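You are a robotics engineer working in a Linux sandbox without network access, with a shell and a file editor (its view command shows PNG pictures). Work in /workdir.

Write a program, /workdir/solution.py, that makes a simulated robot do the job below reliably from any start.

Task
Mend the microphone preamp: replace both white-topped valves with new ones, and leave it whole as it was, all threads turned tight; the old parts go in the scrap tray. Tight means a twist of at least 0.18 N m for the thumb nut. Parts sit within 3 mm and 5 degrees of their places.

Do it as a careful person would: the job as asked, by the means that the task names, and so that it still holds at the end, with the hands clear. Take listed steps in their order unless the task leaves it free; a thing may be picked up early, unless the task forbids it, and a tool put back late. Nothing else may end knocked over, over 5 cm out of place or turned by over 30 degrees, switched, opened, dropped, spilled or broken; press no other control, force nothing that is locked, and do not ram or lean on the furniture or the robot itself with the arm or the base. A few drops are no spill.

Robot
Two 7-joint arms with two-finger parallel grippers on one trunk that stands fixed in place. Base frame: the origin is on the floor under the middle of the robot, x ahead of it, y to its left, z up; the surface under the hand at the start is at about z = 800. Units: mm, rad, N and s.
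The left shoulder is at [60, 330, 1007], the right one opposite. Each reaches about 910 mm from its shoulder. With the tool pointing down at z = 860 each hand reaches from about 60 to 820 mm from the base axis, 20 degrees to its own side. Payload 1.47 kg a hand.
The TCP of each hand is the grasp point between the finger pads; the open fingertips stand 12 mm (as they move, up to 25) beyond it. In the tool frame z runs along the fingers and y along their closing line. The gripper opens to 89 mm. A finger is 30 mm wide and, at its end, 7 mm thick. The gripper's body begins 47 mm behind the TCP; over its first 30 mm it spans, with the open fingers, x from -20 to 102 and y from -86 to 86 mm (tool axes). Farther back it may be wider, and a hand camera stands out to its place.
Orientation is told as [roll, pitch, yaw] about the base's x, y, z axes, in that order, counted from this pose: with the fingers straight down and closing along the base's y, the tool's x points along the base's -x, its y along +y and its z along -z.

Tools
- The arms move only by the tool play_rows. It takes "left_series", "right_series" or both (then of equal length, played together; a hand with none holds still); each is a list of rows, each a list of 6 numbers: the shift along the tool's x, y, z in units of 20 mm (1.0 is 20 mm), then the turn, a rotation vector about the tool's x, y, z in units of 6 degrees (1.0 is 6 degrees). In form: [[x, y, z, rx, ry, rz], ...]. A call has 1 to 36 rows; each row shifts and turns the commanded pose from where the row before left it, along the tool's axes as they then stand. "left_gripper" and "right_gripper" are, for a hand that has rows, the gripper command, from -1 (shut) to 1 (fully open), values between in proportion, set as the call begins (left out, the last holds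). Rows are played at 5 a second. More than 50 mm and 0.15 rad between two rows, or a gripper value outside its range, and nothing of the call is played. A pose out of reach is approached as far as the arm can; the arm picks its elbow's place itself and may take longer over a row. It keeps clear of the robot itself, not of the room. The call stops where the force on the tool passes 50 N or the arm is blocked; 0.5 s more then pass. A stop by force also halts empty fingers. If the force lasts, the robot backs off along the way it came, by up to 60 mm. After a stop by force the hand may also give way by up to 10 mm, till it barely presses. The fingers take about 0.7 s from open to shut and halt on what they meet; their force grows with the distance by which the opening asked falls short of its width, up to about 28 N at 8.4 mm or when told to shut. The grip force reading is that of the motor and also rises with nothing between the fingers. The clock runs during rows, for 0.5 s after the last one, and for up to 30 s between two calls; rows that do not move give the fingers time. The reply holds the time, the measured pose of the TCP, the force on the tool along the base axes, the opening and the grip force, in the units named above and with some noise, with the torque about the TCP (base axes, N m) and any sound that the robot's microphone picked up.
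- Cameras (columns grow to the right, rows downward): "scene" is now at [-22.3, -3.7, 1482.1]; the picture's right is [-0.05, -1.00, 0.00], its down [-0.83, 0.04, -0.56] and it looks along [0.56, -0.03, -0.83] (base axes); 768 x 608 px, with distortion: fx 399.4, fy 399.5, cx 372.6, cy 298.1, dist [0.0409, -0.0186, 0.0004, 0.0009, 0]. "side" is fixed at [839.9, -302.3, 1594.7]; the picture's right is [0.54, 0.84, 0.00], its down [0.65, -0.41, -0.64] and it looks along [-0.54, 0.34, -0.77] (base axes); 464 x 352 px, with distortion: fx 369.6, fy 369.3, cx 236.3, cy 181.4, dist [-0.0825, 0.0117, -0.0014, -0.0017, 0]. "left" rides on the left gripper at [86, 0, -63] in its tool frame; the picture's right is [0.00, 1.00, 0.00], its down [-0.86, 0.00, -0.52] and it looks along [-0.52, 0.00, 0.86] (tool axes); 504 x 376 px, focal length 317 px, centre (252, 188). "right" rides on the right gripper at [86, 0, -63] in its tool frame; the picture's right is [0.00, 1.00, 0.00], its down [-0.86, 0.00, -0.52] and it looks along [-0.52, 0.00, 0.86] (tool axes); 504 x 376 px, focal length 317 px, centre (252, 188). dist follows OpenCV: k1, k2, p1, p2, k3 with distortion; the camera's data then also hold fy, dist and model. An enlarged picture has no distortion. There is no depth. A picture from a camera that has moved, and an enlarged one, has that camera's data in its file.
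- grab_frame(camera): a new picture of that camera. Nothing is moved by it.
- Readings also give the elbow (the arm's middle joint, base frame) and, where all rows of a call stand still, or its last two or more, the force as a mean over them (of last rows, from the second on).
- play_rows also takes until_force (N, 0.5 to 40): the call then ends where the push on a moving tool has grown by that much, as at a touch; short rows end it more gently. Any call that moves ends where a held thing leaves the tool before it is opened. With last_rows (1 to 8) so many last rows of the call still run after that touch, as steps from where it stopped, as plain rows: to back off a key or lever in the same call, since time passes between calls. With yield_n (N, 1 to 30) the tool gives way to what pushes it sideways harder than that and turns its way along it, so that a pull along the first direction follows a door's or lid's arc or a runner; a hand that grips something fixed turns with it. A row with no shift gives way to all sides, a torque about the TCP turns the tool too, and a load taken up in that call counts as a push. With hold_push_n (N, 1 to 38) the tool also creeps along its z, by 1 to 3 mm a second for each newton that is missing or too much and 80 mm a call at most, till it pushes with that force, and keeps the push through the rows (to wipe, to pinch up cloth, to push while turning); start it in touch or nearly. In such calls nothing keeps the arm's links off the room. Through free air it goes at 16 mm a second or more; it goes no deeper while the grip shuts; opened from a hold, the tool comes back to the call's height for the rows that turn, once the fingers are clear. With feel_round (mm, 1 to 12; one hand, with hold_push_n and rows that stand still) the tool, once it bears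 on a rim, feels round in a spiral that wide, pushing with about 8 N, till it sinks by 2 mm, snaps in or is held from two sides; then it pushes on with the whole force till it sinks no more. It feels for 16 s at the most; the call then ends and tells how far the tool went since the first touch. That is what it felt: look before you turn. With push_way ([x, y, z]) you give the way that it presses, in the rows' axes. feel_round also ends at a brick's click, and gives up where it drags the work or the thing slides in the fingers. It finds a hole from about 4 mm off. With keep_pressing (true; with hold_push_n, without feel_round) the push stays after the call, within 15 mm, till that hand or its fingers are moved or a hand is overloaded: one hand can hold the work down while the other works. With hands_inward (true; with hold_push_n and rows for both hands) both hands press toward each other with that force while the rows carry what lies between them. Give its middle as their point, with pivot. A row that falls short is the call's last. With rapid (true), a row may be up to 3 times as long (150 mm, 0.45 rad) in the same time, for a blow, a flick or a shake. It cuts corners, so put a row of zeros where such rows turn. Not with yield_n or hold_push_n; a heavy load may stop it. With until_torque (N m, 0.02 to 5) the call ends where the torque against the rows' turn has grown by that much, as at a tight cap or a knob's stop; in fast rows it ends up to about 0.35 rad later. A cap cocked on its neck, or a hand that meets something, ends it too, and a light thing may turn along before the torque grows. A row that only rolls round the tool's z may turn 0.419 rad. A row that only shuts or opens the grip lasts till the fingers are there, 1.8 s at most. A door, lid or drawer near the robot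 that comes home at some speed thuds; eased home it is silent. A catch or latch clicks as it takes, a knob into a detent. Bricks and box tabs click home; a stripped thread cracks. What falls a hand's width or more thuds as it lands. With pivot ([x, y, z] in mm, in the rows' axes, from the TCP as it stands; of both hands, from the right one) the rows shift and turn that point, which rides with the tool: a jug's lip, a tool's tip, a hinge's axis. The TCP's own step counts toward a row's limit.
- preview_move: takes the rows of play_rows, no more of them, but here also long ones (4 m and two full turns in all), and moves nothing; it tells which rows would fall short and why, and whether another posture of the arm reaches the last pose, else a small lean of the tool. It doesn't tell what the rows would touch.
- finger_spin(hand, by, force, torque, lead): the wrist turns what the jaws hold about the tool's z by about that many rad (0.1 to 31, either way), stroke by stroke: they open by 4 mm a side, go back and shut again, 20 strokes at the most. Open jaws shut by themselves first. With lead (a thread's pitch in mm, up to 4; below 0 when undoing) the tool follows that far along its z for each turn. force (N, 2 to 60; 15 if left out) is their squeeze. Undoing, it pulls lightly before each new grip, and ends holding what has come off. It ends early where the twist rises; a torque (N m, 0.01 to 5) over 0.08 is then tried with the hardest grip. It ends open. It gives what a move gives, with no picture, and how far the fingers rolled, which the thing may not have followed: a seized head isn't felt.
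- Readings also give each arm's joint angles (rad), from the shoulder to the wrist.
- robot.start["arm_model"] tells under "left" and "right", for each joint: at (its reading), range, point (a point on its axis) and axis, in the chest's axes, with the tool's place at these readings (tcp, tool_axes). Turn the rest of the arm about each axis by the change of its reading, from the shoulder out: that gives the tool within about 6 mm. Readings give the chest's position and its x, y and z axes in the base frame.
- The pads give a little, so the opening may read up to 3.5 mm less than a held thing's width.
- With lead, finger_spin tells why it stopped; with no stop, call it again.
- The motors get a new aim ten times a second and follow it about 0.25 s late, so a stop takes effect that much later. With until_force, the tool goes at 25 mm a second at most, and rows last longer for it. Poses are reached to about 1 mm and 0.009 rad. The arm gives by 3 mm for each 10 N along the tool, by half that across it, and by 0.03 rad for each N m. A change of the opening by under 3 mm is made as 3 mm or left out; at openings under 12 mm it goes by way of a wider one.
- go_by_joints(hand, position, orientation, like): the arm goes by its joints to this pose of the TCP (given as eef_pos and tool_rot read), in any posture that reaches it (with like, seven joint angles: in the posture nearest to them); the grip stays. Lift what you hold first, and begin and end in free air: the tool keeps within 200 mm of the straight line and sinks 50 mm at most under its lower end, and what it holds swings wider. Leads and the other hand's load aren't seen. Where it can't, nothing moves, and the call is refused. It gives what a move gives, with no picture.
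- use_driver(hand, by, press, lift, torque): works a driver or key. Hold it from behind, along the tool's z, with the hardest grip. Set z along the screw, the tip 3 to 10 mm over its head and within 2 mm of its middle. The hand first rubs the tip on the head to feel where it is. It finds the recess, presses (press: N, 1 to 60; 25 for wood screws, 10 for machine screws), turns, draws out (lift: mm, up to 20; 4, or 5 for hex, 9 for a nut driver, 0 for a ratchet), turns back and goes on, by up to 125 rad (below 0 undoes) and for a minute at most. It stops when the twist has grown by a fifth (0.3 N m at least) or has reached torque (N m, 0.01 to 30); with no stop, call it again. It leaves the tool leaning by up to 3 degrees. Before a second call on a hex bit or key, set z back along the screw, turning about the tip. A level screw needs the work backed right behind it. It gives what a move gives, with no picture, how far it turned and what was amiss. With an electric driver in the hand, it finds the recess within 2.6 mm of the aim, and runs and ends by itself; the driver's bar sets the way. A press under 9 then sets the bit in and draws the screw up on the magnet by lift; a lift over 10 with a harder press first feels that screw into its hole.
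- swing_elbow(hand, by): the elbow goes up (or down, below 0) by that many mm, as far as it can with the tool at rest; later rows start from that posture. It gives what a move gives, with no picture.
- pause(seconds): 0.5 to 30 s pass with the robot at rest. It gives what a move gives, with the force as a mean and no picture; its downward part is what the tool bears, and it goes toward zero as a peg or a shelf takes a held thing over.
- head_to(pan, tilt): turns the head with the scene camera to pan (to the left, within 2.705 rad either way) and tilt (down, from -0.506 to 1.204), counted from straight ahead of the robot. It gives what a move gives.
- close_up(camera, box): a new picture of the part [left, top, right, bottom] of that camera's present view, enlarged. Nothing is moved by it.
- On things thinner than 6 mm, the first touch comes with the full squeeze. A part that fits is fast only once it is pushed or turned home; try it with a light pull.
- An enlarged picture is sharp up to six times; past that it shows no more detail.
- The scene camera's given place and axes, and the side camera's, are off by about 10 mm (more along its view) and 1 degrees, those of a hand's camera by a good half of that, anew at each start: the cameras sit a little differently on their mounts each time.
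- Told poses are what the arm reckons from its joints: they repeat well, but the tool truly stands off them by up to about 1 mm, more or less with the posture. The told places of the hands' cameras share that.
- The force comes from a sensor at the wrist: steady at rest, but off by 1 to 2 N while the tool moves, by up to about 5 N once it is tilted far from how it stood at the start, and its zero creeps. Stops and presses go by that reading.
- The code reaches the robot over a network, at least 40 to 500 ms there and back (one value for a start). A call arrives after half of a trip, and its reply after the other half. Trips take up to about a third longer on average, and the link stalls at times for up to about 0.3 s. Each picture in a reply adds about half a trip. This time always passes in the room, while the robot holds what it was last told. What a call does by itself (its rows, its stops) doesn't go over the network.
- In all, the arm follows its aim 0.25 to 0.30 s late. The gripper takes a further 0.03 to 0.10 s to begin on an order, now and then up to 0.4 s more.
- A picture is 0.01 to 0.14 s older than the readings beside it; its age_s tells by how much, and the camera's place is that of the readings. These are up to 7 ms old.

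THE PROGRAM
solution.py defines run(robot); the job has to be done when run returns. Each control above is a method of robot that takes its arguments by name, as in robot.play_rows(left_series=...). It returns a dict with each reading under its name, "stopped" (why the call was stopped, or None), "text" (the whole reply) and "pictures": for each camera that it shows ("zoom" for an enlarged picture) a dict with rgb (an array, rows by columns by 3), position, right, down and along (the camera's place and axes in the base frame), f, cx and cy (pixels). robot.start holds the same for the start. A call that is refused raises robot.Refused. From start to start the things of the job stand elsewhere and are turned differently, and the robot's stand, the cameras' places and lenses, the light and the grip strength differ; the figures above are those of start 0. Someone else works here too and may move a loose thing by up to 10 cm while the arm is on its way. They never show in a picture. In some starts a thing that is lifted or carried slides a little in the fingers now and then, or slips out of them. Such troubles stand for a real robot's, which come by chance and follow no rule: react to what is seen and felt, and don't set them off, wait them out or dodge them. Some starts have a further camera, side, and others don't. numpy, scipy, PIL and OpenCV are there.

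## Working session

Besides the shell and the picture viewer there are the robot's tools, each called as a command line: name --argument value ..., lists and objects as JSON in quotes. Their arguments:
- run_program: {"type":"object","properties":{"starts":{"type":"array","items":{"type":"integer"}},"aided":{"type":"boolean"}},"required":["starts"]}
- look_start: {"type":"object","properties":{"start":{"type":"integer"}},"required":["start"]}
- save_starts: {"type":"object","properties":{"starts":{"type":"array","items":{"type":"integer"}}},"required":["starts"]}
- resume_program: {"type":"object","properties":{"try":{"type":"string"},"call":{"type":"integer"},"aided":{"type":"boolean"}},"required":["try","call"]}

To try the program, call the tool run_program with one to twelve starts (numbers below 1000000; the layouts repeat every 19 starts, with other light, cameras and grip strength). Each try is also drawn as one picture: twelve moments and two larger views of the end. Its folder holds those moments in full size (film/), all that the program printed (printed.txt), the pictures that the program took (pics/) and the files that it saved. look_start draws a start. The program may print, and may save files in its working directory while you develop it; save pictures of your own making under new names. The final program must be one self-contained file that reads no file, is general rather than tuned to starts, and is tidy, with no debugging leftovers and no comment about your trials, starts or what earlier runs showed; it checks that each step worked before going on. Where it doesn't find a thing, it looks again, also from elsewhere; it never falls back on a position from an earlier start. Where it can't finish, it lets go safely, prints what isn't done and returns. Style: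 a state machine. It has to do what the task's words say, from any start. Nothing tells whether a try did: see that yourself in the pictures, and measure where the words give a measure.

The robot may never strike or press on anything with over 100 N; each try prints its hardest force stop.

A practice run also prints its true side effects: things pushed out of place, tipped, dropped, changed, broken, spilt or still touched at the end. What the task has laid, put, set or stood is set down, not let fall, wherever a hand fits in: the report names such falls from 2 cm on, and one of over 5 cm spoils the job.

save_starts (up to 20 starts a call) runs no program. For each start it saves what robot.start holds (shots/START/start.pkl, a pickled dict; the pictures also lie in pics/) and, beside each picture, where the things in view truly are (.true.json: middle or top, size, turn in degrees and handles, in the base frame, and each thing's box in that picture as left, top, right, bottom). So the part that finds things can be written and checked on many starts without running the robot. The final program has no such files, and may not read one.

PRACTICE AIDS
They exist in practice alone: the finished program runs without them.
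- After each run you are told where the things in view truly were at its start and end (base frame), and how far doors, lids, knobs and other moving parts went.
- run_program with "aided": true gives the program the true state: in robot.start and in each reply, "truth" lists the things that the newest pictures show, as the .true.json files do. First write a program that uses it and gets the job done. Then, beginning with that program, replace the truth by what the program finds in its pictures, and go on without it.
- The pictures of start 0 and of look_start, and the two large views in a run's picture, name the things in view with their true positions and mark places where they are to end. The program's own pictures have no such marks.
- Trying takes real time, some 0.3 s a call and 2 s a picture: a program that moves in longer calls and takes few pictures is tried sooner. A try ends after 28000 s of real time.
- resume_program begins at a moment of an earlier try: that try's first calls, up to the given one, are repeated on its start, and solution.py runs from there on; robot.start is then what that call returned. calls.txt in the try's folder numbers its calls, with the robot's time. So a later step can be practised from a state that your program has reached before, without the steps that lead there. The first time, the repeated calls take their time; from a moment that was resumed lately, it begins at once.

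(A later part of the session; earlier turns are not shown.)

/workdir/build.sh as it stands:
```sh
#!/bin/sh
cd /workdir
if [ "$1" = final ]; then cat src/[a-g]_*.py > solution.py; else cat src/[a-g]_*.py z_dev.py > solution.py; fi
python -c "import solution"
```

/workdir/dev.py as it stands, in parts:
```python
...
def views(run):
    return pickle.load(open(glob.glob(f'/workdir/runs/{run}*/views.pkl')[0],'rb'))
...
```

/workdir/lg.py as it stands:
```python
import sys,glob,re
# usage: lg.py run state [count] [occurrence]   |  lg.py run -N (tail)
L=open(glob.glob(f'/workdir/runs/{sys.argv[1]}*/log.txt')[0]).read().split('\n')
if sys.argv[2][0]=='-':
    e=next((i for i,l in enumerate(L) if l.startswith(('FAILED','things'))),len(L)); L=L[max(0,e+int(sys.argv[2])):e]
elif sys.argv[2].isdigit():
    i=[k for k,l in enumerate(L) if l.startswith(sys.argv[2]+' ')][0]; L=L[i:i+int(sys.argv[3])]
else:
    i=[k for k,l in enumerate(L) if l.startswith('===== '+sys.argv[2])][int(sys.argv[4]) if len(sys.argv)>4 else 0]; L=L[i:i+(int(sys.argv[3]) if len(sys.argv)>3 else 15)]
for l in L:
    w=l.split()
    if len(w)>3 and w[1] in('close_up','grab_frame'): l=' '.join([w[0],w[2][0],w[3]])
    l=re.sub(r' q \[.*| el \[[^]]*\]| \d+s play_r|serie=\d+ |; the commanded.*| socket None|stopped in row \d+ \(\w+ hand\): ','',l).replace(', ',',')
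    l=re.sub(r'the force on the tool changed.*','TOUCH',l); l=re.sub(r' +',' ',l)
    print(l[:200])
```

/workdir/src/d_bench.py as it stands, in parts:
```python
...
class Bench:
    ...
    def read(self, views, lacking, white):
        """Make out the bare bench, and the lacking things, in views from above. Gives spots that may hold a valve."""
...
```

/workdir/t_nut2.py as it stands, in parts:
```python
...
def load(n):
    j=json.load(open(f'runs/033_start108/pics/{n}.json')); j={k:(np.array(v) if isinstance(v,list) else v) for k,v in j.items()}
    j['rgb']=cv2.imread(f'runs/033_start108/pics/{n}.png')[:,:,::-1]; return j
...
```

```bash
cd /workdir && python - <<'EOF'
from dev import *
for f in sorted(glob.glob('runs/044_*/views.pkl')):
    vs=pickle.load(open(f,'rb'))
    seen={}
    for d in vs:
        for t in d.get('truth') or []:
            if 'silver' in t['name'] and abs(t['centre'][2]-884)<4: seen[round(t['centre'][0]/20)]=(t['centre'],t['tilt'])
    last={t['name']:(t['centre'],t['tilt']) for d in vs for t in d.get('truth') or [] if 'centre' in t and t['name'] in('valve guard','thumb nut')}
    print(f[5:17],sorted(seen.values()))
EOF
python lg.py 044_start124 insert 45 1 | sed -n '1,/=====.*inspect/p' | cut -c1-110 | tail -28; grep -h "torque asked" runs/044_*/log.txt | cut -c1-260
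```

```text
044_start122 [([377.0, -35.0, 884.0], 0), ([419.0, -37.0, 884.0], 0), ([473.0, -39.0, 884.0], 0), ([515.0, -41.0, 884.0], 0)]
044_start123 [([446.0, -44.0, 884.0], 0), ([488.0, -44.0, 884.0], 0), ([542.0, -44.0, 884.0], 0), ([584.0, -44.0, 884.0], 1)]
044_start124 [([427.0, -96.0, 884.0], 0), ([469.0, -94.0, 884.0], 0), ([523.0, -92.0, 884.0], 0), ([565.0, -89.0, 884.0], 1)]
044_start125 [([463.0, 15.0, 884.0], 0), ([505.0, 15.0, 884.0], 0), ([559.0, 14.0, 884.0], 0), ([601.0, 14.0, 884.0], 0)]
044_start126 [([346.0, 6.0, 884.0], 0), ([388.0, 6.0, 884.0], 0), ([442.0, 6.0, 884.0], 0), ([484.0, 6.0, 884.0], 0)]
044_start127 [([446.0, -44.0, 884.0], 0), ([488.0, -44.0, 884.0], 0), ([542.0, -44.0, 884.0], 0), ([584.0, -44.0, 884.0], 1)]
303 l [565.6,-92.4,917.8] w 20.8 F [1.2,-1.3,-0.5] 
304 l [565.3,-88.4,918.7] w 20.8 F [0.8,-1.5,-0.5] 
305 l [565.4,-88.5,917.9] w 20.8 F [1.1,-1.4,-0.6] 
306 l force=2.5 [565.8,-89.1,915.3] w 20.8 F [1.1,-1.4,0.1] TOUCH
307 l force=2.5 [565.1,-88.2,915.5] w 20.8 F [1.0,-1.6,0.1] TOUCH
308 l n=4 [565.8,-89.0,915.4] w 20.8 F [0.1,-0.6,3.7] 
309 l n=2 n=1 [565.9,-88.8,915.4] w 20.8 F [0.2,-1.8,2.2] 
310 l [565.8,-88.5,917.0] w 20.8 F [1.1,-1.3,-0.8] 
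311 l [567.0,-87.8,916.8] w 20.8 F [1.1,-1.3,-0.7] 
312 l [567.2,-89.2,918.6] w 20.8 F [1.3,-1.3,-0.5] 
313 l force=2.5 [566.8,-88.9,915.7] w 20.8 F [0.8,-1.6,0.2] TOUCH
314 l force=2.5 [567.0,-88.9,915.8] w 20.8 F [0.3,-2.1,0.2] TOUCH
315 l n=4 [567.0,-89.4,915.5] w 20.8 F [-0.4,-2.0,3.3] 
316 l n=2 n=1 [566.7,-89.1,915.5] w 20.8 F [0.2,-1.6,2.6] 
317 l [566.7,-89.0,916.3] w 20.8 F [1.2,-1.3,-0.5] 
318 l [563.1,-88.4,917.2] w 20.8 F [1.3,-1.4,-0.7] 
319 l [562.8,-88.3,917.7] w 20.8 F [1.0,-1.6,-0.7] 
320 l force=2.5 [563.2,-88.9,915.1] w 20.8 F [1.2,-1.6,0.4] TOUCH
321 l force=2.5 [562.7,-88.6,915.4] w 20.8 F [1.3,-1.7,0.4] TOUCH
322 l n=4 [563.1,-89.1,914.0] w 20.8 F [1.3,-2.6,4.1] 
323 l n=2 n=1 [563.2,-89.2,914.3] w 20.8 F [1.0,-1.2,2.2] 
324 l n=18 n=1 [564.2,-89.7,908.1] w 20.8 F [-0.1,-0.5,17.8] heard: snap 
325 l n=2 n=1 [563.8,-89.5,908.2] w 20.8 F [1.2,-3.0,2.0] 
326 l gripp=-0.28 [563.7,-88.9,906.8] w 31.6 F [1.2,-1.3,-0.3] 
327 l [565.4,-87.3,906.6] w 31.6 F [1.2,-1.5,-0.4] 
328 l [565.3,-88.9,908.1] w 31.6 F [1.2,-1.6,-0.5] 
329 l gripp=-1.0 [565.4,-88.9,908.2] w 21.1 F [1.5,-1.8,-0.3] 
330 l gripp=-0.28 [565.4,-88.9,908.2] w 31.9 F [1.2,-1.5,-0.5] 
391 1006s finger l by=31 lead=1.0 force=20 torqu=0.27 [446.2, -37.6, 955.8] w 39.1 F [-0.7, -0.2, -0.4] el [154, 262, 1281] 3.246  the twist at the wrist rose to the torque asked for q [0.48, 0.23, 0.31, 1.79, -0.08, 1.13, 0.79]
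391 1138s finger l by=31 lead=1.0 force=20 torqu=0.27 [514.5, -45.1, 960.3] w 39.6 F [0.5, -0.7, -0.4] el [211, 249, 1249] 4.52  the twist at the wrist rose to the torque asked for q [0.37, 0.45, 0.4, 1.5, -0.17, 1.24, -0.77]
420 1135s finger l by=31 lead=1.0 force=20 torqu=0.27 [496.4, -93.1, 956.1] w 39.1 F [0.7, -1.3, -1.1] el [210, 220, 1238] 3.019  the twist at the wrist rose to the torque asked for q [0.54, 0.51, 0.3, 1.41, -0.14, 1.25, -0.19]
446 1163s finger l by=31 lead=1.0 force=20 torqu=0.27 [532.2, 13.8, 956.0] w 39.1 F [-0.2, -0.2, -0.6] el [187, 261, 1266] 3.264  the twist at the wrist rose to the torque asked for q [0.44, 0.33, 0.18, 1.66, -0.06, 1.15, 0.79]
397 1173s finger l by=31 lead=1.0 force=20 torqu=0.27 [414.9, 6.4, 956.7] w 39.1 F [0.0, -0.3, 0.2] el [111, 289, 1297] 0.017  the twist at the wrist rose to the torque asked for q [0.35, 0.04, 0.39, 2.02, -0.01, 1.07, -0.58]
404 1047s finger l by=31 lead=1.0 force=20 torqu=0.27 [515.9, -44.6, 956.0] w 39.3 F [-0.2, 0.7, -0.2] el [203, 245, 1254] 0.175  the twist at the wrist rose to the torque asked for q [0.44, 0.42, 0.31, 1.54, -0.12, 1.18, -0.19]
```

```bash
cd /workdir && ./build.sh final && cp solution.py old/final_045.py && cp -r src old/src_045 && python - <<'EOF'
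import ast,re,collections
s=open('/workdir/solution.py').read(); t=ast.parse(s)
words=collections.Counter(re.findall(r'[A-Za-z_]\w*',s))
defs=set()
for n in ast.walk(t):
    if isinstance(n,(ast.FunctionDef,ast.ClassDef)): defs.add(n.name)
    if isinstance(n,ast.Name) and isinstance(n.ctx,ast.Store): defs.add(n.id)
    if isinstance(n,ast.Attribute) and isinstance(n.ctx,ast.Store): defs.add(n.attr)
    if isinstance(n,ast.alias): defs.add(n.asname or n.name)
print('used once:',[d for d in defs if words[d]<2])
for f in ast.walk(t):
    if isinstance(f,ast.FunctionDef):
        loads={n.id for n in ast.walk(f) if isinstance(n,ast.Name) and isinstance(n.ctx,ast.Load)}
        st={n.id for n in ast.walk(f) if isinstance(n,ast.Name) and isinstance(n.ctx,ast.Store)}|{a.arg for a in f.args.args}
        u=st-loads-{'_','self','cls'}
        if u: print(f.name,u)
print(len(s.splitlines()), [w for w in ('truth','pickle','open(','start0') if w in s]); print([l for l in s.splitlines() if 'print(' in l or ('#' in l and not l.strip().startswith('# ---'))])
EOF
sed -n 110,175p src/d_bench.py
```

```text
used once: []
2131 []
['# Sizes of the things; the heights are counted from the floor.', '            print(f"{state.__name__}: {trouble}")', '        print("Not done: " + "; ".join(undone) + "." if undone else "The preamp is mended.")']

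    def read(self, views, lacking, white):
        """Make out the bare bench, and the lacking things, in views from above. Gives spots that may hold a valve."""
        grid = self.grid = self.grid or Grid((STAND_FRONT, self.stud.y - 220), (960, self.stud.y + 320), 2.0)
        solids = [thing.corners(1) for thing in self.preamp() + self.all("guard")]
        shown = [view.shows(grid, TABLE, solids) for view in views]
        bares = [bare_bench(view, grid, cells) for view, cells in zip(views, shown)]
        bare = self.bare = self.bare | large_patches(np.any(bares, axis=0), 800)
        top = np.maximum.accumulate(np.maximum.accumulate(bare, axis=0)[:, ::-1], axis=1)[:, ::-1]
        near_top = cv2.dilate(top.astype(np.uint8), grid.disc(14)) > 0
        self.top = top
        self.clutter = top & ~self.filled(bare) & np.any(shown, axis=0)
        overhead = [grid.read(cells, view.onto(grid.points(TABLE + 35), TABLE)) for view, cells in zip(views, bares)]
        self.free |= self.filled(bare) & self.filled(np.any(overhead, axis=0))
        self.read_boxes(views, bares, lacking)
        if "nut" in lacking:
            self.read_nut(views)
        self.sort_out_clutter()
        return self.likely_valves(views, bares, [cells & near_top for cells in shown], white)

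    def filled(self, cells):
        return cv2.morphologyEx(cells.astype(np.uint8), cv2.MORPH_CLOSE, self.grid.disc(4)) > 0

    def sort_out_clutter(self):
        """Clutter is what stands on the bench and is none of the known things; under these the bench is free."""
        for thing in self.preamp() + self.things:
            near = thing.level_distance(self.grid.points(TABLE)) <= 14
            self.clutter &= ~near
            self.front = min(self.front, thing.corners()[:, 0].min())
            if thing in self.things and thing.foot == TABLE:
                self.free |= near & self.top
        self.from_clutter = self.grid.distance_from(cv2.erode(self.clutter.astype(np.uint8), self.grid.disc(6)) > 0)

    def beside_preamp(self):
        return self.top & (self.preamp()[0].level_distance(self.grid.points(TABLE)) > 10)

    def read_boxes(self, views, bares, lacking):
        balanced = [(view, view.rgb * 100 / np.median(view.plan(self.grid, TABLE)[bare], axis=0))
                    for view, bare in zip(views, bares) if bare.any()]
        guard_sizes, beside = [GUARD_SIZE] + [rolled(GUARD_SIZE)] * self.guard_fell, self.beside_preamp()
        roomy = self.grid.distance_from(~self.free) > 15
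        for name, sizes, colour, allowed in (("tray", [TRAY_SIZE], redness, beside),
                                             ("holder", [HOLDER_SIZE], woodiness, beside),
                                             ("guard", guard_sizes, darkness, beside & roomy)):
            if name in lacking:
                box = find_box([(view, colour(rgb)) for view, rgb in balanced], self.grid, sizes, allowed)
                if box is not None:
                    self.things.append(Thing(name, *box))

    def read_nut(self, views):
        for view in views:
            spot = spot_nut(view, self.grid, TABLE, self.beside_preamp())
            spot = spot and find_nut(view, spot.xy, 20, TABLE)
            if spot is not None and not self.all("nut"):
                self.things.append(Thing("nut", NUT_SIZE, spot))

    def likely_valves(self, views, bares, shown, white):
        found, spots = [], []
        for view, bare, cells in zip(views, bares, shown):
            cells = cells & view.shows(self.grid, TABLE + VALVE_RADIUS, [thing.corners(1) for thing in self.things])
            found += [find_valve(view, spot, white=each) for spot in spot_valves(view, self.grid, bare, cells)
                      for each in {False, white}]
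        for spot, match in sorted(found, key=lambda pair: -pair[1]):
            if match > 0.25 and all(spot.gap(other) > 20 for other in spots):
                spots.append(spot)
        return spots
```

run_program --starts '[130,131,132,133,134,135,136,137,138,139]'

```text
start 130: the program ran to its end; ended at 1438 s after 453 calls; force stops 0; side effects: none; picture: runs/045_start130/film.png
truly, at the start (base frame, mm): microphone preamp middle [565.0, -119.0, 869.0], turned 180.0 degrees; valve guard middle [565.0, -94.0, 889.0], turned 180.0 degrees; silver-topped valve middle [727.0, 88.0, 811.0], turned -22.0 degrees; silver-topped valve middle [633.0, 49.0, 810.0], turned 57.0 degrees; thumb nut middle [565.0, -94.0, 934.0], turned 180.0 degrees; scrap tray top [505.0, 20.0, 803.0], turned 180.0 degrees; scrap tray middle [505.0, 20.0, 815.0], turned 180.0 degrees; soldering iron middle [502.0, -352.0, 841.0], turned -90.0 degrees; soldering iron cord middle [447.0, -320.0, 809.0]
truly, at the end (base frame, mm): microphone preamp middle [565.0, -118.0, 869.0], turned -180.0 degrees; valve guard middle [564.0, -94.0, 889.0], turned -180.0 degrees; silver-topped valve middle [538.0, -94.0, 884.0], turned 172.0 degrees; silver-topped valve middle [634.0, -93.0, 884.0], turned -165.0 degrees; silver-topped valve middle [496.0, -94.0, 884.0], turned -180.0 degrees; thumb nut middle [565.0, -94.0, 934.0], turned 7.0 degrees; white-topped valve middle [528.0, 16.0, 814.0], turned 15.0 degrees; white-topped valve middle [480.0, 18.0, 814.0], turned -15.0 degrees; scrap tray top [505.0, 20.0, 803.0], turned 180.0 degrees; soldering iron cord middle [447.0, -320.0, 809.0]; soldering iron middle [502.0, -352.0, 841.0], turned -90.0 degrees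; soldering iron rest middle [500.0, -350.0, 825.0], turned -90.0 degrees
truly, parts that move: lead tester test button slides from 0 (shut) to 3 (open) mm: -0 at the start, -0 to -0 on the way, -0 at the end; tip temperature knob turns from 0 (shut) to 270 (open) degrees: 0 at the start, 0 to 0 on the way, 0 at the end; soldering station power switch turns from 0 (shut) to 48 (open) degrees: -0 at the start, -0 to -0 on the way, -0 at the end
The preamp is mended.

start 131: the program ran to its end; ended at 1041 s after 403 calls; force stops 0; side effects: none; picture: runs/045_start131/film.png
truly, at the start (base frame, mm): microphone preamp middle [400.0, -12.0, 869.0], turned 178.0 degrees; valve guard middle [401.0, 12.0, 889.0], turned 178.0 degrees; silver-topped valve middle [615.0, 143.0, 811.0], turned 127.0 degrees; silver-topped valve middle [561.0, 24.0, 811.0], turned 72.0 degrees; thumb nut middle [401.0, 12.0, 934.0], turned 178.0 degrees; scrap tray top [355.0, 120.0, 803.0], turned 180.0 degrees; scrap tray middle [355.0, 120.0, 815.0], turned 180.0 degrees; soldering iron middle [352.0, -252.0, 841.0], turned -90.0 degrees; circuit board middle [510.0, -170.0, 850.0], turned 180.0 degrees; valve holder middle [548.0, 125.0, 808.0], turned 176.0 degrees; soldering iron rest middle [350.0, -250.0, 825.0], turned -90.0 degrees; soldering iron cord middle [297.0, -220.0, 809.0]; circuit board holder middle [510.0, -170.0, 823.0], turned 180.0 degrees
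truly, at the end (base frame, mm): microphone preamp middle [400.0, -12.0, 869.0], turned 178.0 degrees; valve guard middle [401.0, 13.0, 889.0], turned 178.0 degrees; silver-topped valve middle [374.0, 13.0, 884.0], turned 165.0 degrees; silver-topped valve middle [470.0, 10.0, 884.0], turned -171.0 degrees; silver-topped valve middle [332.0, 14.0, 884.0], turned 178.0 degrees; thumb nut middle [401.0, 12.0, 934.0], turned -74.0 degrees; white-topped valve middle [328.0, 117.0, 814.0], turned -45.0 degrees; white-topped valve middle [367.0, 118.0, 813.0], turned -28.0 degrees; scrap tray top [355.0, 120.0, 803.0], turned -180.0 degrees; soldering iron middle [352.0, -252.0, 841.0], turned -90.0 degrees; soldering iron cord middle [297.0, -220.0, 809.0]; soldering iron rest middle [350.0, -250.0, 825.0], turned -90.0 degrees; tip temperature knob middle [352.0, -401.0, 846.0], turned to 0.0 degrees (shut 0.0, open 270.0); soldering station power switch middle [420.0, -399.0, 841.0], turned to -0.0 degrees (shut 0.0, open 48.0); soldering station middle [380.0, -480.0, 857.0], turned 180.0 degrees; circuit board middle [510.0, -170.0, 850.0], turned 180.0 degrees
truly, parts that move: lead tester test button slides from 0 (shut) to 3 (open) mm: -0 at the start, -0 to -0 on the way, -0 at the end; tip temperature knob turns from 0 (shut) to 270 (open) degrees: 0 at the start, 0 to 0 on the way, 0 at the end; soldering station power switch turns from 0 (shut) to 48 (open) degrees: -0 at the start, -0 to -0 on the way, -0 at the end
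The preamp is mended.

start 132: the program ran to its end; ended at 2926 s after 1638 calls; force stops 0; side effects: none; picture: runs/045_start132/film.png
truly, at the start (base frame, mm): microphone preamp middle [526.0, -126.0, 869.0], turned -176.0 degrees; valve guard middle [525.0, -102.0, 889.0], turned -176.0 degrees; silver-topped valve middle [553.0, 58.0, 811.0], turned 2.0 degrees; silver-topped valve middle [654.0, -4.0, 810.0], turned -25.0 degrees; silver-topped valve middle [456.0, -107.0, 884.0], turned -176.0 degrees; thumb nut middle [525.0, -102.0, 934.0], turned -176.0 degrees; white-topped valve middle [498.0, -104.0, 884.0], turned -176.0 degrees; scrap tray top [405.0, 20.0, 803.0], turned 180.0 degrees; soldering iron middle [402.0, -352.0, 841.0], turned -90.0 degrees; soldering iron cord middle [347.0, -320.0, 809.0]; circuit board middle [560.0, -270.0, 850.0], turned 180.0 degrees; soldering iron rest middle [400.0, -350.0, 825.0], turned -90.0 degrees; scrap tray middle [405.0, 20.0, 815.0], turned 180.0 degrees; circuit board holder middle [560.0, -270.0, 823.0], turned 180.0 degrees; valve holder middle [584.0, -1.0, 808.0], turned 178.0 degrees; tip temperature knob middle [402.0, -501.0, 846.0], turned to 0.0 degrees (shut 0.0, open 270.0)
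truly, at the end (base frame, mm): microphone preamp middle [526.0, -126.0, 869.0], turned -176.0 degrees; valve guard middle [768.0, -116.0, 837.0], turned 180.0 degrees; silver-topped valve middle [498.0, -103.0, 884.0], turned 169.0 degrees; silver-topped valve middle [551.0, -100.0, 884.0], turned -176.0 degrees; silver-topped valve middle [664.0, -66.0, 811.0], turned 10.0 degrees; silver-topped valve middle [456.0, -107.0, 884.0], turned -176.0 degrees; thumb nut middle [375.0, -81.0, 807.0], turned -105.0 degrees; white-topped valve middle [432.0, 16.0, 814.0], turned -165.0 degrees; white-topped valve middle [382.0, 19.0, 814.0], turned 150.0 degrees; scrap tray top [405.0, 20.0, 803.0], turned 180.0 degrees; soldering iron middle [402.0, -352.0, 841.0], turned -90.0 degrees; soldering iron cord middle [347.0, -320.0, 809.0]; soldering iron rest middle [400.0, -350.0, 825.0], turned -90.0 degrees; tip temperature knob middle [402.0, -501.0, 846.0], turned to 0.0 degrees (shut 0.0, open 270.0); soldering station middle [430.0, -580.0, 857.0], turned 180.0 degrees; circuit board middle [560.0, -270.0, 850.0], turned 180.0 degrees
truly, parts that move: tip temperature knob turns from 0 (shut) to 270 (open) degrees: 0 at the start, 0 to 0 on the way, 0 at the end; lead tester test button slides from 0 (shut) to 3 (open) mm: -0 at the start, -0 to -0 on the way, -0 at the end; soldering station power switch turns from 0 (shut) to 48 (open) degrees: -0 at the start, -0 to -0 on the way, -0 at the end
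fetch_valve: the valve is not where it was
fetch_valve: the valve was not between the fingers
survey: the valve is not in sight
survey: the valve is not in sight
survey: the valve is not in sight
survey: the valve is not in sight
survey: the valve is not in sight
survey: the valve is not in sight
survey: the valve is not in sight
survey: the valve is not in sight
survey: the valve is not in sight
survey: the valve is not in sight
survey: the valve is not in sight
Not done: the new valves are not both in their sockets; the guard is not back on; the thumb nut is not back on and tight.

start 133: the program ran to its end; ended at 1862 s after 836 calls; force stops 0; side effects: none; picture: runs/045_start133/film.png
truly, at the start (base frame, mm): microphone preamp middle [387.0, -68.0, 869.0], turned -180.0 degrees; valve guard middle [387.0, -44.0, 889.0], turned -180.0 degrees; silver-topped valve middle [485.0, 115.0, 811.0], turned 18.0 degrees; silver-topped valve middle [414.0, -44.0, 884.0], turned -180.0 degrees; silver-topped valve middle [657.0, 7.0, 811.0], turned -14.0 degrees; silver-topped valve middle [318.0, -44.0, 884.0], turned -180.0 degrees; thumb nut middle [387.0, -44.0, 934.0], turned -180.0 degrees; white-topped valve middle [456.0, -44.0, 884.0], turned -180.0 degrees; white-topped valve middle [360.0, -44.0, 884.0], turned -180.0 degrees; scrap tray top [355.0, 70.0, 803.0], turned 180.0 degrees; soldering iron middle [352.0, -302.0, 841.0], turned -90.0 degrees; circuit board middle [510.0, -220.0, 850.0], turned 180.0 degrees; scrap tray middle [355.0, 70.0, 815.0], turned 180.0 degrees; soldering iron cord middle [297.0, -270.0, 809.0]; soldering iron rest middle [350.0, -300.0, 825.0], turned -90.0 degrees; circuit board holder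 middle [510.0, -220.0, 823.0], turned 180.0 degrees
truly, at the end (base frame, mm): microphone preamp middle [387.0, -68.0, 869.0], turned 180.0 degrees; valve guard middle [387.0, -43.0, 889.0], turned -180.0 degrees; silver-topped valve middle [485.0, 115.0, 811.0], turned 18.0 degrees; silver-topped valve middle [657.0, 7.0, 811.0], turned -14.0 degrees; thumb nut middle [483.0, -82.0, 859.0], turned 96.0 degrees; scrap tray top [355.0, 70.0, 803.0], turned 180.0 degrees; soldering iron middle [352.0, -302.0, 841.0], turned -90.0 degrees; soldering iron cord middle [297.0, -270.0, 809.0]; soldering iron rest middle [350.0, -300.0, 825.0], turned -90.0 degrees; tip temperature knob middle [352.0, -451.0, 846.0], turned to 0.0 degrees (shut 0.0, open 270.0); soldering station power switch middle [420.0, -449.0, 841.0], turned to -0.0 degrees (shut 0.0, open 48.0); soldering station middle [380.0, -530.0, 857.0], turned 180.0 degrees; circuit board middle [510.0, -220.0, 850.0], turned 180.0 degrees; circuit board holder middle [510.0, -220.0, 823.0], turned 180.0 degrees; solder wire reel middle [540.0, -318.0, 831.0], turned -90.0 degrees; fume extractor middle [560.0, -520.0, 905.0], turned 180.0 degrees
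truly, parts that move: tip temperature knob turns from 0 (shut) to 270 (open) degrees: 0 at the start, 0 to 0 on the way, 0 at the end; soldering station power switch turns from 0 (shut) to 48 (open) degrees: -0 at the start, -0 to -0 on the way, -0 at the end; lead tester test button slides from 0 (shut) to 3 (open) mm: -0 at the start, -0 to -0 on the way, -0 at the end
stow_nut: the nut slipped from the fingers
survey: the nut is not in sight
survey: the nut is not in sight
survey: the nut is not in sight
survey: the nut is not in sight
survey: the nut is not in sight
survey: the nut is not in sight
survey: the nut is not in sight
survey: the nut is not in sight
survey: the nut is not in sight
survey: the nut is not in sight
survey: the nut is not in sight
Not done: the new valves are not both in their sockets; the old valves are not both in the scrap tray; the guard is not back on; the thumb nut is not back on and tight.

start 134: the program ran to its end; ended at 1050 s after 417 calls; force stops 0; side effects: none; picture: runs/045_start134/film.png
truly, at the start (base frame, mm): microphone preamp middle [515.0, -119.0, 869.0], turned 180.0 degrees; valve guard middle [515.0, -94.0, 889.0], turned 180.0 degrees; silver-topped valve middle [670.0, -5.0, 811.0], turned -92.0 degrees; silver-topped valve middle [567.0, -21.0, 811.0], turned -19.0 degrees; silver-topped valve middle [446.0, -94.0, 884.0], turned 180.0 degrees; thumb nut middle [515.0, -94.0, 934.0], turned 180.0 degrees; white-topped valve middle [488.0, -94.0, 884.0], turned 180.0 degrees; scrap tray top [455.0, 20.0, 803.0], turned 180.0 degrees; scrap tray middle [455.0, 20.0, 815.0], turned 180.0 degrees; valve holder middle [600.0, 20.0, 808.0], turned 180.0 degrees; soldering iron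 middle [452.0, -352.0, 841.0], turned -90.0 degrees; soldering iron cord middle [397.0, -320.0, 809.0]; soldering iron rest middle [450.0, -350.0, 825.0], turned -90.0 degrees
truly, at the end (base frame, mm): microphone preamp middle [515.0, -119.0, 869.0], turned 180.0 degrees; valve guard middle [728.0, -73.0, 837.0], turned -120.0 degrees; silver-topped valve middle [659.0, -95.0, 811.0], turned -22.0 degrees; silver-topped valve middle [542.0, -94.0, 884.0], turned 180.0 degrees; silver-topped valve middle [488.0, -94.0, 884.0], turned -170.0 degrees; silver-topped valve middle [446.0, -94.0, 884.0], turned 180.0 degrees; thumb nut middle [696.0, 53.0, 807.0], turned -45.0 degrees; white-topped valve middle [488.0, 14.0, 814.0], turned -167.0 degrees; white-topped valve middle [429.0, 14.0, 814.0], turned -15.0 degrees; scrap tray top [455.0, 20.0, 803.0], turned 180.0 degrees; soldering iron cord middle [397.0, -320.0, 809.0]; soldering iron middle [452.0, -352.0, 841.0], turned -90.0 degrees; soldering iron rest middle [450.0, -350.0, 825.0], turned -90.0 degrees; tip temperature knob middle [452.0, -501.0, 846.0], turned to 0.0 degrees (shut 0.0, open 270.0); soldering station middle [480.0, -580.0, 857.0], turned 180.0 degrees
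truly, parts that move: lead tester test button slides from 0 (shut) to 3 (open) mm: -0 at the start, -0 to -0 on the way, -0 at the end; tip temperature knob turns from 0 (shut) to 270 (open) degrees: 0 at the start, 0 to 0 on the way, 0 at the end; soldering station power switch turns from 0 (shut) to 48 (open) degrees: -0 at the start, -0 to -0 on the way, -0 at the end
fetch_guard: the guard slipped from the fingers
lay_aside: the valve slipped from the fingers
fetch_valve: no hand gets at the valve
fetch_valve: no hand gets at the valve
fetch_valve: no hand gets at the valve
fetch_valve: no hand gets at the valve
fetch_valve: no hand gets at the valve
fetch_valve: no hand gets at the valve
fetch_valve: no hand gets at the valve
fetch_valve: no hand gets at the valve
fetch_valve: no hand gets at the valve
fetch_valve: no hand gets at the valve
fetch_valve: no hand gets at the valve
Not done: the new valves are not both in their sockets; the guard is not back on; the thumb nut is not back on and tight.

start 135: the program ran to its end; ended at 1230 s after 453 calls; force stops 0; side effects: none; picture: runs/045_start135/film.png
truly, at the start (base frame, mm): microphone preamp middle [536.0, -29.0, 869.0], turned 177.0 degrees; valve guard middle [538.0, -4.0, 889.0], turned 177.0 degrees; silver-topped valve middle [393.0, 47.0, 811.0], turned 135.0 degrees; silver-topped valve middle [332.0, 44.0, 811.0], turned -172.0 degrees; thumb nut middle [538.0, -4.0, 934.0], turned 177.0 degrees; scrap tray top [415.0, 114.0, 803.0], turned -2.0 degrees; soldering iron middle [402.0, -252.0, 841.0], turned -90.0 degrees; scrap tray middle [415.0, 114.0, 815.0], turned -2.0 degrees; soldering iron cord middle [347.0, -220.0, 809.0]; circuit board middle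 [560.0, -170.0, 850.0], turned 180.0 degrees; soldering iron rest middle [400.0, -250.0, 825.0], turned -90.0 degrees; circuit board holder middle [560.0, -170.0, 823.0], turned 180.0 degrees; valve holder middle [550.0, 120.0, 808.0], turned 180.0 degrees; tip temperature knob middle [402.0, -401.0, 846.0], turned to 0.0 degrees (shut 0.0, open 270.0); soldering station power switch middle [470.0, -399.0, 841.0], turned to -0.0 degrees (shut 0.0, open 48.0); solder wire reel middle [590.0, -268.0, 831.0], turned -90.0 degrees
truly, at the end (base frame, mm): microphone preamp middle [537.0, -29.0, 869.0], turned 177.0 degrees; valve guard middle [539.0, -4.0, 889.0], turned 177.0 degrees; silver-topped valve middle [607.0, -7.0, 884.0], turned 101.0 degrees; silver-topped valve middle [511.0, -3.0, 884.0], turned -179.0 degrees; thumb nut middle [538.0, -4.0, 934.0], turned 161.0 degrees; white-topped valve middle [441.0, 117.0, 814.0], turned -32.0 degrees; white-topped valve middle [388.0, 121.0, 814.0], turned 11.0 degrees; scrap tray top [415.0, 114.0, 803.0], turned -2.0 degrees; soldering iron middle [402.0, -252.0, 841.0], turned -90.0 degrees; soldering iron cord middle [347.0, -220.0, 809.0]; tip temperature knob middle [402.0, -401.0, 846.0], turned to 0.0 degrees (shut 0.0, open 270.0); soldering iron rest middle [400.0, -250.0, 825.0], turned -90.0 degrees; soldering station power switch middle [470.0, -399.0, 841.0], turned to -0.0 degrees (shut 0.0, open 48.0); soldering station middle [430.0, -480.0, 857.0], turned 180.0 degrees; circuit board middle [560.0, -170.0, 850.0], turned 180.0 degrees; scrap tray middle [415.0, 114.0, 815.0], turned -2.0 degrees
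truly, parts that move: tip temperature knob turns from 0 (shut) to 270 (open) degrees: 0 at the start, 0 to 0 on the way, 0 at the end; soldering station power switch turns from 0 (shut) to 48 (open) degrees: -0 at the start, -0 to -0 on the way, -0 at the end; lead tester test button slides from 0 (shut) to 3 (open) mm: -0 at the start, -0 to -0 on the way, -0 at the end
The preamp is mended.

start 136: the program ran to its end; ended at 1182 s after 413 calls; force stops 0; side effects: none; picture: runs/045_start136/film.png
truly, at the start (base frame, mm): microphone preamp middle [490.0, -66.0, 869.0], turned -174.0 degrees; valve guard middle [488.0, -42.0, 889.0], turned -174.0 degrees; silver-topped valve middle [331.0, -32.0, 811.0], turned 83.0 degrees; silver-topped valve middle [514.0, -39.0, 884.0], turned -174.0 degrees; silver-topped valve middle [282.0, -88.0, 811.0], turned 51.0 degrees; silver-topped valve middle [419.0, -50.0, 884.0], turned -174.0 degrees; thumb nut middle [488.0, -42.0, 934.0], turned -174.0 degrees; white-topped valve middle [556.0, -34.0, 884.0], turned -174.0 degrees; white-topped valve middle [461.0, -45.0, 884.0], turned -174.0 degrees; scrap tray top [355.0, 70.0, 803.0], turned 180.0 degrees; soldering iron middle [352.0, -302.0, 841.0], turned -90.0 degrees; circuit board middle [510.0, -220.0, 850.0], turned 180.0 degrees; soldering iron cord middle [297.0, -270.0, 809.0]; soldering iron rest middle [350.0, -300.0, 825.0], turned -90.0 degrees; circuit board holder middle [510.0, -220.0, 823.0], turned 180.0 degrees; tip temperature knob middle [352.0, -451.0, 846.0], turned to 0.0 degrees (shut 0.0, open 270.0)
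truly, at the end (base frame, mm): microphone preamp middle [490.0, -66.0, 869.0], turned -174.0 degrees; valve guard middle [488.0, -42.0, 889.0], turned -174.0 degrees; silver-topped valve middle [461.0, -45.0, 884.0], turned -153.0 degrees; silver-topped valve middle [514.0, -39.0, 884.0], turned -174.0 degrees; silver-topped valve middle [556.0, -34.0, 884.0], turned -173.0 degrees; silver-topped valve middle [419.0, -50.0, 884.0], turned -174.0 degrees; thumb nut middle [488.0, -42.0, 934.0], turned -18.0 degrees; white-topped valve middle [330.0, 63.0, 814.0], turned -1.0 degrees; white-topped valve middle [382.0, 76.0, 814.0], turned -30.0 degrees; scrap tray top [355.0, 70.0, 803.0], turned 180.0 degrees; soldering iron middle [352.0, -302.0, 841.0], turned -90.0 degrees; soldering iron cord middle [297.0, -270.0, 809.0]; soldering iron rest middle [350.0, -300.0, 825.0], turned -90.0 degrees; tip temperature knob middle [352.0, -451.0, 846.0], turned to 0.0 degrees (shut 0.0, open 270.0); soldering station middle [380.0, -530.0, 857.0], turned 180.0 degrees; circuit board middle [510.0, -220.0, 850.0], turned 180.0 degrees
truly, parts that move: tip temperature knob turns from 0 (shut) to 270 (open) degrees: 0 at the start, 0 to 0 on the way, 0 at the end; lead tester test button slides from 0 (shut) to 3 (open) mm: -0 at the start, -0 to -0 on the way, -0 at the end; soldering station power switch turns from 0 (shut) to 48 (open) degrees: -0 at the start, -0 to -0 on the way, -0 at the end
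The preamp is mended.

start 137: the program ran to its end; ended at 1096 s after 407 calls; force stops 0; side effects: none; picture: runs/045_start137/film.png
truly, at the start (base frame, mm): microphone preamp middle [409.0, -58.0, 869.0], turned 179.0 degrees; valve guard middle [409.0, -34.0, 889.0], turned 179.0 degrees; silver-topped valve middle [595.0, 47.0, 811.0], turned -132.0 degrees; silver-topped valve middle [436.0, -34.0, 884.0], turned 179.0 degrees; silver-topped valve middle [555.0, -57.0, 811.0], turned -146.0 degrees; silver-topped valve middle [340.0, -32.0, 884.0], turned 179.0 degrees; thumb nut middle [409.0, -34.0, 934.0], turned 179.0 degrees; white-topped valve middle [478.0, -35.0, 884.0], turned 179.0 degrees; white-topped valve middle [382.0, -33.0, 884.0], turned 179.0 degrees; scrap tray top [355.0, 70.0, 803.0], turned 180.0 degrees; scrap tray middle [355.0, 70.0, 815.0], turned 180.0 degrees; soldering iron middle [352.0, -302.0, 841.0], turned -90.0 degrees; valve holder middle [529.0, 102.0, 808.0], turned 171.0 degrees; circuit board middle [510.0, -220.0, 850.0], turned 180.0 degrees; soldering iron cord middle [297.0, -270.0, 809.0]; soldering iron rest middle [350.0, -300.0, 825.0], turned -90.0 degrees
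truly, at the end (base frame, mm): microphone preamp middle [409.0, -58.0, 869.0], turned 179.0 degrees; valve guard middle [410.0, -33.0, 889.0], turned 179.0 degrees; silver-topped valve middle [382.0, -33.0, 884.0], turned -178.0 degrees; silver-topped valve middle [478.0, -34.0, 884.0], turned 178.0 degrees; silver-topped valve middle [340.0, -32.0, 884.0], turned 179.0 degrees; thumb nut middle [409.0, -33.0, 934.0], turned -76.0 degrees; white-topped valve middle [328.0, 66.0, 814.0], turned 135.0 degrees; white-topped valve middle [377.0, 77.0, 814.0], turned 0.0 degrees; scrap tray top [355.0, 70.0, 803.0], turned -180.0 degrees; soldering iron middle [352.0, -302.0, 841.0], turned -90.0 degrees; soldering iron cord middle [297.0, -270.0, 809.0]; soldering iron rest middle [350.0, -300.0, 825.0], turned -90.0 degrees; tip temperature knob middle [352.0, -451.0, 846.0], turned to 0.0 degrees (shut 0.0, open 270.0); soldering station power switch middle [420.0, -449.0, 841.0], turned to -0.0 degrees (shut 0.0, open 48.0); soldering station middle [380.0, -530.0, 857.0], turned 180.0 degrees; circuit board middle [510.0, -220.0, 850.0], turned 180.0 degrees
truly, parts that move: lead tester test button slides from 0 (shut) to 3 (open) mm: -0 at the start, -0 to -0 on the way, -0 at the end; tip temperature knob turns from 0 (shut) to 270 (open) degrees: 0 at the start, 0 to 0 on the way, 0 at the end; soldering station power switch turns from 0 (shut) to 48 (open) degrees: -0 at the start, -0 to -0 on the way, -0 at the end
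The preamp is mended.

start 138: the program ran to its end; ended at 1009 s after 393 calls; force stops 0; side effects: none; picture: runs/045_start138/film.png
truly, at the start (base frame, mm): microphone preamp middle [373.0, 36.0, 869.0], turned 178.0 degrees; valve guard middle [374.0, 61.0, 889.0], turned 178.0 degrees; silver-topped valve middle [432.0, 214.0, 811.0], turned -36.0 degrees; silver-topped valve middle [542.0, 150.0, 811.0], turned -111.0 degrees; thumb nut middle [374.0, 61.0, 934.0], turned 178.0 degrees; white-topped valve middle [347.0, 62.0, 884.0], turned 178.0 degrees; scrap tray top [305.0, 170.0, 803.0], turned 180.0 degrees; circuit board middle [460.0, -120.0, 850.0], turned 180.0 degrees; soldering iron middle [302.0, -202.0, 841.0], turned -90.0 degrees; scrap tray middle [305.0, 170.0, 815.0], turned 180.0 degrees; circuit board holder middle [460.0, -120.0, 823.0], turned 180.0 degrees; soldering iron rest middle [300.0, -200.0, 825.0], turned -90.0 degrees; valve holder middle [446.0, 164.0, 808.0], turned 170.0 degrees; solder wire reel middle [490.0, -218.0, 831.0], turned -90.0 degrees; soldering iron cord middle [247.0, -170.0, 809.0]; solder reel stand middle [515.0, -218.0, 833.0], turned -90.0 degrees
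truly, at the end (base frame, mm): microphone preamp middle [373.0, 37.0, 869.0], turned 178.0 degrees; valve guard middle [373.0, 61.0, 889.0], turned 178.0 degrees; silver-topped valve middle [347.0, 62.0, 884.0], turned 168.0 degrees; silver-topped valve middle [443.0, 58.0, 884.0], turned 177.0 degrees; silver-topped valve middle [305.0, 64.0, 884.0], turned 178.0 degrees; thumb nut middle [374.0, 61.0, 934.0], turned -56.0 degrees; white-topped valve middle [280.0, 166.0, 814.0], turned 120.0 degrees; white-topped valve middle [324.0, 164.0, 813.0], turned 119.0 degrees; scrap tray top [306.0, 169.0, 803.0], turned -180.0 degrees; soldering iron middle [302.0, -202.0, 841.0], turned -90.0 degrees; soldering iron cord middle [247.0, -170.0, 809.0]; soldering iron rest middle [300.0, -200.0, 825.0], turned -90.0 degrees; tip temperature knob middle [302.0, -351.0, 846.0], turned to 0.0 degrees (shut 0.0, open 270.0); soldering station power switch middle [370.0, -349.0, 841.0], turned to -0.0 degrees (shut 0.0, open 48.0); soldering station middle [330.0, -430.0, 857.0], turned 180.0 degrees; circuit board middle [460.0, -120.0, 850.0], turned 180.0 degrees
truly, parts that move: lead tester test button slides from 0 (shut) to 3 (open) mm: -0 at the start, -0 to -0 on the way, -0 at the end; tip temperature knob turns from 0 (shut) to 270 (open) degrees: 0 at the start, 0 to 0 on the way, 0 at the end; soldering station power switch turns from 0 (shut) to 48 (open) degrees: -0 at the start, -0 to -0 on the way, -0 at the end
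The preamp is mended.

start 139: the program ran to its end; ended at 1135 s after 447 calls; force stops 0; side effects: none; picture: runs/045_start139/film.png
truly, at the start (base frame, mm): microphone preamp middle [415.0, -169.0, 869.0], turned 180.0 degrees; valve guard middle [415.0, -144.0, 889.0], turned 180.0 degrees; silver-topped valve middle [460.0, 28.0, 811.0], turned 40.0 degrees; silver-topped valve middle [442.0, -144.0, 884.0], turned 180.0 degrees; silver-topped valve middle [686.0, -158.0, 810.0], turned -18.0 degrees; silver-topped valve middle [346.0, -144.0, 884.0], turned 180.0 degrees; thumb nut middle [415.0, -144.0, 934.0], turned 180.0 degrees; white-topped valve middle [484.0, -144.0, 884.0], turned 180.0 degrees; white-topped valve middle [388.0, -144.0, 884.0], turned 180.0 degrees; scrap tray top [355.0, -30.0, 803.0], turned 180.0 degrees; scrap tray middle [355.0, -30.0, 815.0], turned 180.0 degrees; soldering iron middle [352.0, -402.0, 841.0], turned -90.0 degrees; soldering iron cord middle [297.0, -370.0, 809.0]; circuit board middle [510.0, -320.0, 850.0], turned 180.0 degrees; soldering iron rest middle [350.0, -400.0, 825.0], turned -90.0 degrees; circuit board holder middle [510.0, -320.0, 823.0], turned 180.0 degrees
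truly, at the end (base frame, mm): microphone preamp middle [415.0, -168.0, 869.0], turned 180.0 degrees; valve guard middle [415.0, -144.0, 889.0], turned 180.0 degrees; silver-topped valve middle [388.0, -144.0, 884.0], turned -180.0 degrees; silver-topped valve middle [485.0, -144.0, 884.0], turned 134.0 degrees; thumb nut middle [415.0, -144.0, 934.0], turned -45.0 degrees; white-topped valve middle [377.0, -36.0, 814.0], turned -29.0 degrees; white-topped valve middle [329.0, -30.0, 814.0], turned -30.0 degrees; scrap tray top [355.0, -30.0, 803.0], turned 180.0 degrees; soldering iron middle [352.0, -402.0, 841.0], turned -90.0 degrees; soldering iron cord middle [297.0, -370.0, 809.0]; soldering iron rest middle [350.0, -400.0, 825.0], turned -90.0 degrees; tip temperature knob middle [352.0, -551.0, 846.0], turned to 0.0 degrees (shut 0.0, open 270.0); circuit board middle [510.0, -320.0, 850.0], turned 180.0 degrees; soldering station power switch middle [420.0, -549.0, 841.0], turned to -0.0 degrees (shut 0.0, open 48.0); circuit board holder middle [510.0, -320.0, 823.0], turned 180.0 degrees; soldering station middle [380.0, -630.0, 857.0], turned 180.0 degrees
truly, parts that move: tip temperature knob turns from 0 (shut) to 270 (open) degrees: 0 at the start, 0 to 0 on the way, 0 at the end; soldering station power switch turns from 0 (shut) to 48 (open) degrees: -0 at the start, -0 to -0 on the way, -0 at the end; lead tester test button slides from 0 (shut) to 3 (open) mm: -0 at the start, -0 to -0 on the way, -0 at the end
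The preamp is mended.
```

```bash
cd /workdir && for s in 132 133 134; do ls runs/045_start$s/film | tr '\n' ' '; echo; ls runs/045_start$s/pics | grep png | head -90 | tr '\n' ' '; echo; done
```

```text
00_0s.png 01_42s.png 02_82s.png 03_318s.png 04_490s.png 05_745s.png 06_1027s.png 07_1403s.png 08_1735s.png 09_2140s.png 10_2502s.png 11_2926s.png 
000_left.png 000_right.png 000_scene.png 000_side.png 001_scene.png 013_zoom.png 017_zoom.png 019_zoom.png 024_zoom.png 029_zoom.png 031_zoom.png 035_zoom.png 043_zoom.png 048_zoom.png 051_zoom.png 054_zoom.png 058_zoom.png 060_zoom.png 065_zoom.png 066_zoom.png 070_left.png 074_left.png 077_left.png 081_left.png 084_left.png 088_zoom.png 091_zoom.png 095_zoom.png 1002_zoom.png 1005_zoom.png 1007_zoom.png 1009_zoom.png 1012_zoom.png 1016_zoom.png 1019_zoom.png 1023_zoom.png 1026_left.png 1029_left.png 1032_left.png 1035_left.png 1037_left.png 1041_zoom.png 1044_zoom.png 1046_zoom.png 1048_zoom.png 1051_zoom.png 1053_zoom.png 1057_zoom.png 1061_zoom.png 1065_left.png 1068_left.png 1071_left.png 1074_left.png 1077_left.png 1080_zoom.png 1083_zoom.png 1085_zoom.png 1087_zoom.png 1090_zoom.png 1092_zoom.png 1096_zoom.png 1101_zoom.png 1106_zoom.png 1109_left.png 1112_left.png 1115_left.png 1118_left.png 1121_left.png 1124_zoom.png 1127_zoom.png 1129_zoom.png 1131_zoom.png 1134_zoom.png 1137_zoom.png 1141_zoom.png 1143_zoom.png 1146_left.png 1149_left.png 1152_left.png 1155_left.png 1157_left.png 1160_zoom.png 1163_zoom.png 1166_zoom.png 1168_zoom.png 1170_zoom.png 1173_zoom.png 1175_zoom.png 1178_zoom.png 1182_left.png 
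00_0s.png 01_18s.png 02_54s.png 03_78s.png 04_113s.png 05_414s.png 06_560s.png 07_831s.png 08_1027s.png 09_1272s.png 10_1761s.png 11_1862s.png 
000_left.png 000_right.png 000_scene.png 000_side.png 001_scene.png 013_zoom.png 017_zoom.png 019_zoom.png 023_zoom.png 027_zoom.png 029_zoom.png 033_zoom.png 041_zoom.png 046_zoom.png 048_zoom.png 052_zoom.png 055_zoom.png 058_zoom.png 063_zoom.png 064_zoom.png 067_left.png 071_left.png 074_left.png 078_left.png 081_left.png 085_zoom.png 089_zoom.png 092_zoom.png 117_zoom.png 120_left.png 123_left.png 126_left.png 129_left.png 132_left.png 136_zoom.png 139_zoom.png 142_left.png 145_left.png 148_left.png 151_left.png 153_left.png 157_zoom.png 160_zoom.png 163_left.png 166_left.png 169_left.png 172_left.png 175_left.png 179_zoom.png 182_zoom.png 187_zoom.png 190_left.png 193_left.png 196_left.png 199_left.png 203_left.png 206_zoom.png 209_zoom.png 212_left.png 216_left.png 219_left.png 222_left.png 224_left.png 228_zoom.png 231_zoom.png 234_left.png 237_left.png 240_left.png 243_left.png 246_left.png 250_zoom.png 253_zoom.png 258_zoom.png 262_left.png 265_left.png 268_left.png 271_left.png 274_left.png 278_zoom.png 281_zoom.png 284_left.png 287_left.png 290_left.png 293_left.png 295_left.png 299_zoom.png 302_zoom.png 305_left.png 308_left.png 311_left.png 
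00_0s.png 01_19s.png 02_47s.png 03_75s.png 04_100s.png 05_131s.png 06_346s.png 07_430s.png 08_534s.png 09_664s.png 10_886s.png 11_1050s.png 
000_left.png 000_right.png 000_scene.png 000_side.png 001_scene.png 014_zoom.png 018_zoom.png 020_zoom.png 025_zoom.png 030_zoom.png 032_zoom.png 036_zoom.png 045_zoom.png 050_zoom.png 052_zoom.png 056_zoom.png 060_zoom.png 062_zoom.png 067_zoom.png 068_zoom.png 072_left.png 076_left.png 079_left.png 083_left.png 086_left.png 091_zoom.png 095_zoom.png 098_zoom.png 142_zoom.png 173_zoom.png 186_left.png 199_left.png 211_left.png 221_left.png 225_zoom.png 243_zoom.png 246_left.png 249_left.png 252_left.png 255_left.png 259_left.png 262_zoom.png 265_zoom.png 268_zoom.png 271_zoom.png 273_zoom.png 277_zoom.png 280_zoom.png 283_zoom.png 286_left.png 289_left.png 292_left.png 295_left.png 297_left.png 301_zoom.png 304_zoom.png 317_left.png 321_left.png 324_left.png 327_left.png 330_left.png 333_zoom.png 336_zoom.png 339_zoom.png 343_zoom.png 346_zoom.png 349_zoom.png 352_zoom.png 355_zoom.png 359_left.png 362_left.png 365_left.png 369_left.png 371_left.png 374_zoom.png 377_zoom.png 380_zoom.png 417_zoom.png 
```

View /workdir/runs/045_start132/film.png

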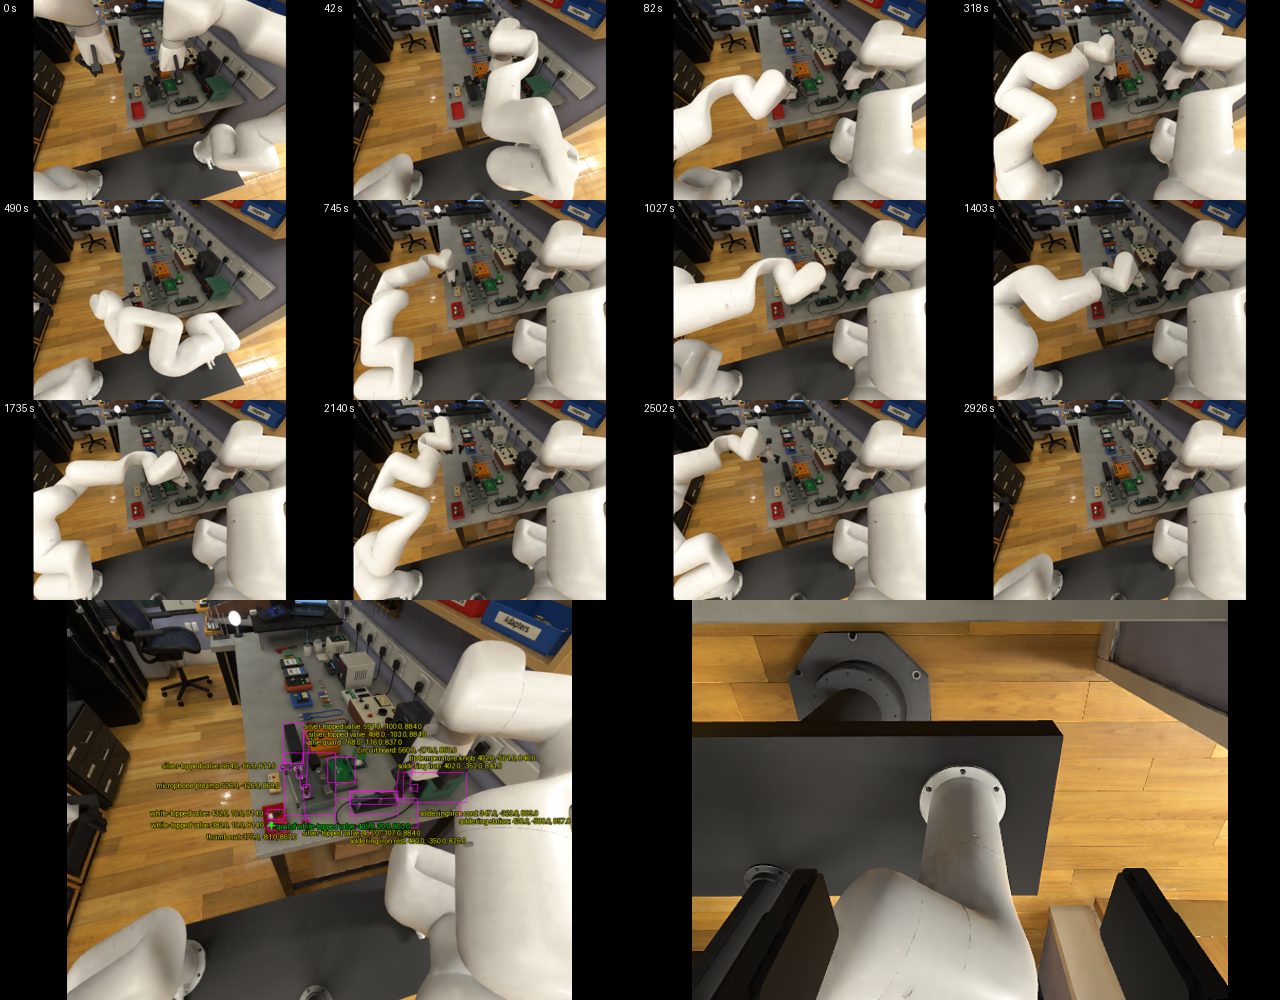

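```bash
cd /workdir && ./build.sh && echo "MOST_SETBACKS_IN_A_STATE = 1" >> solution.py && sed -i 's/^MOST_SETBACKS_IN_A_STATE = 1$/MOST_SETBACKS_IN_A_STATE = 2/' solution.py && tail -2 solution.py
```

```text
        pickle.dump(_VIEWS, open('views.pkl', 'wb')); pickle.dump(_STATES, open('states.pkl', 'wb'))
MOST_SETBACKS_IN_A_STATE = 2
```

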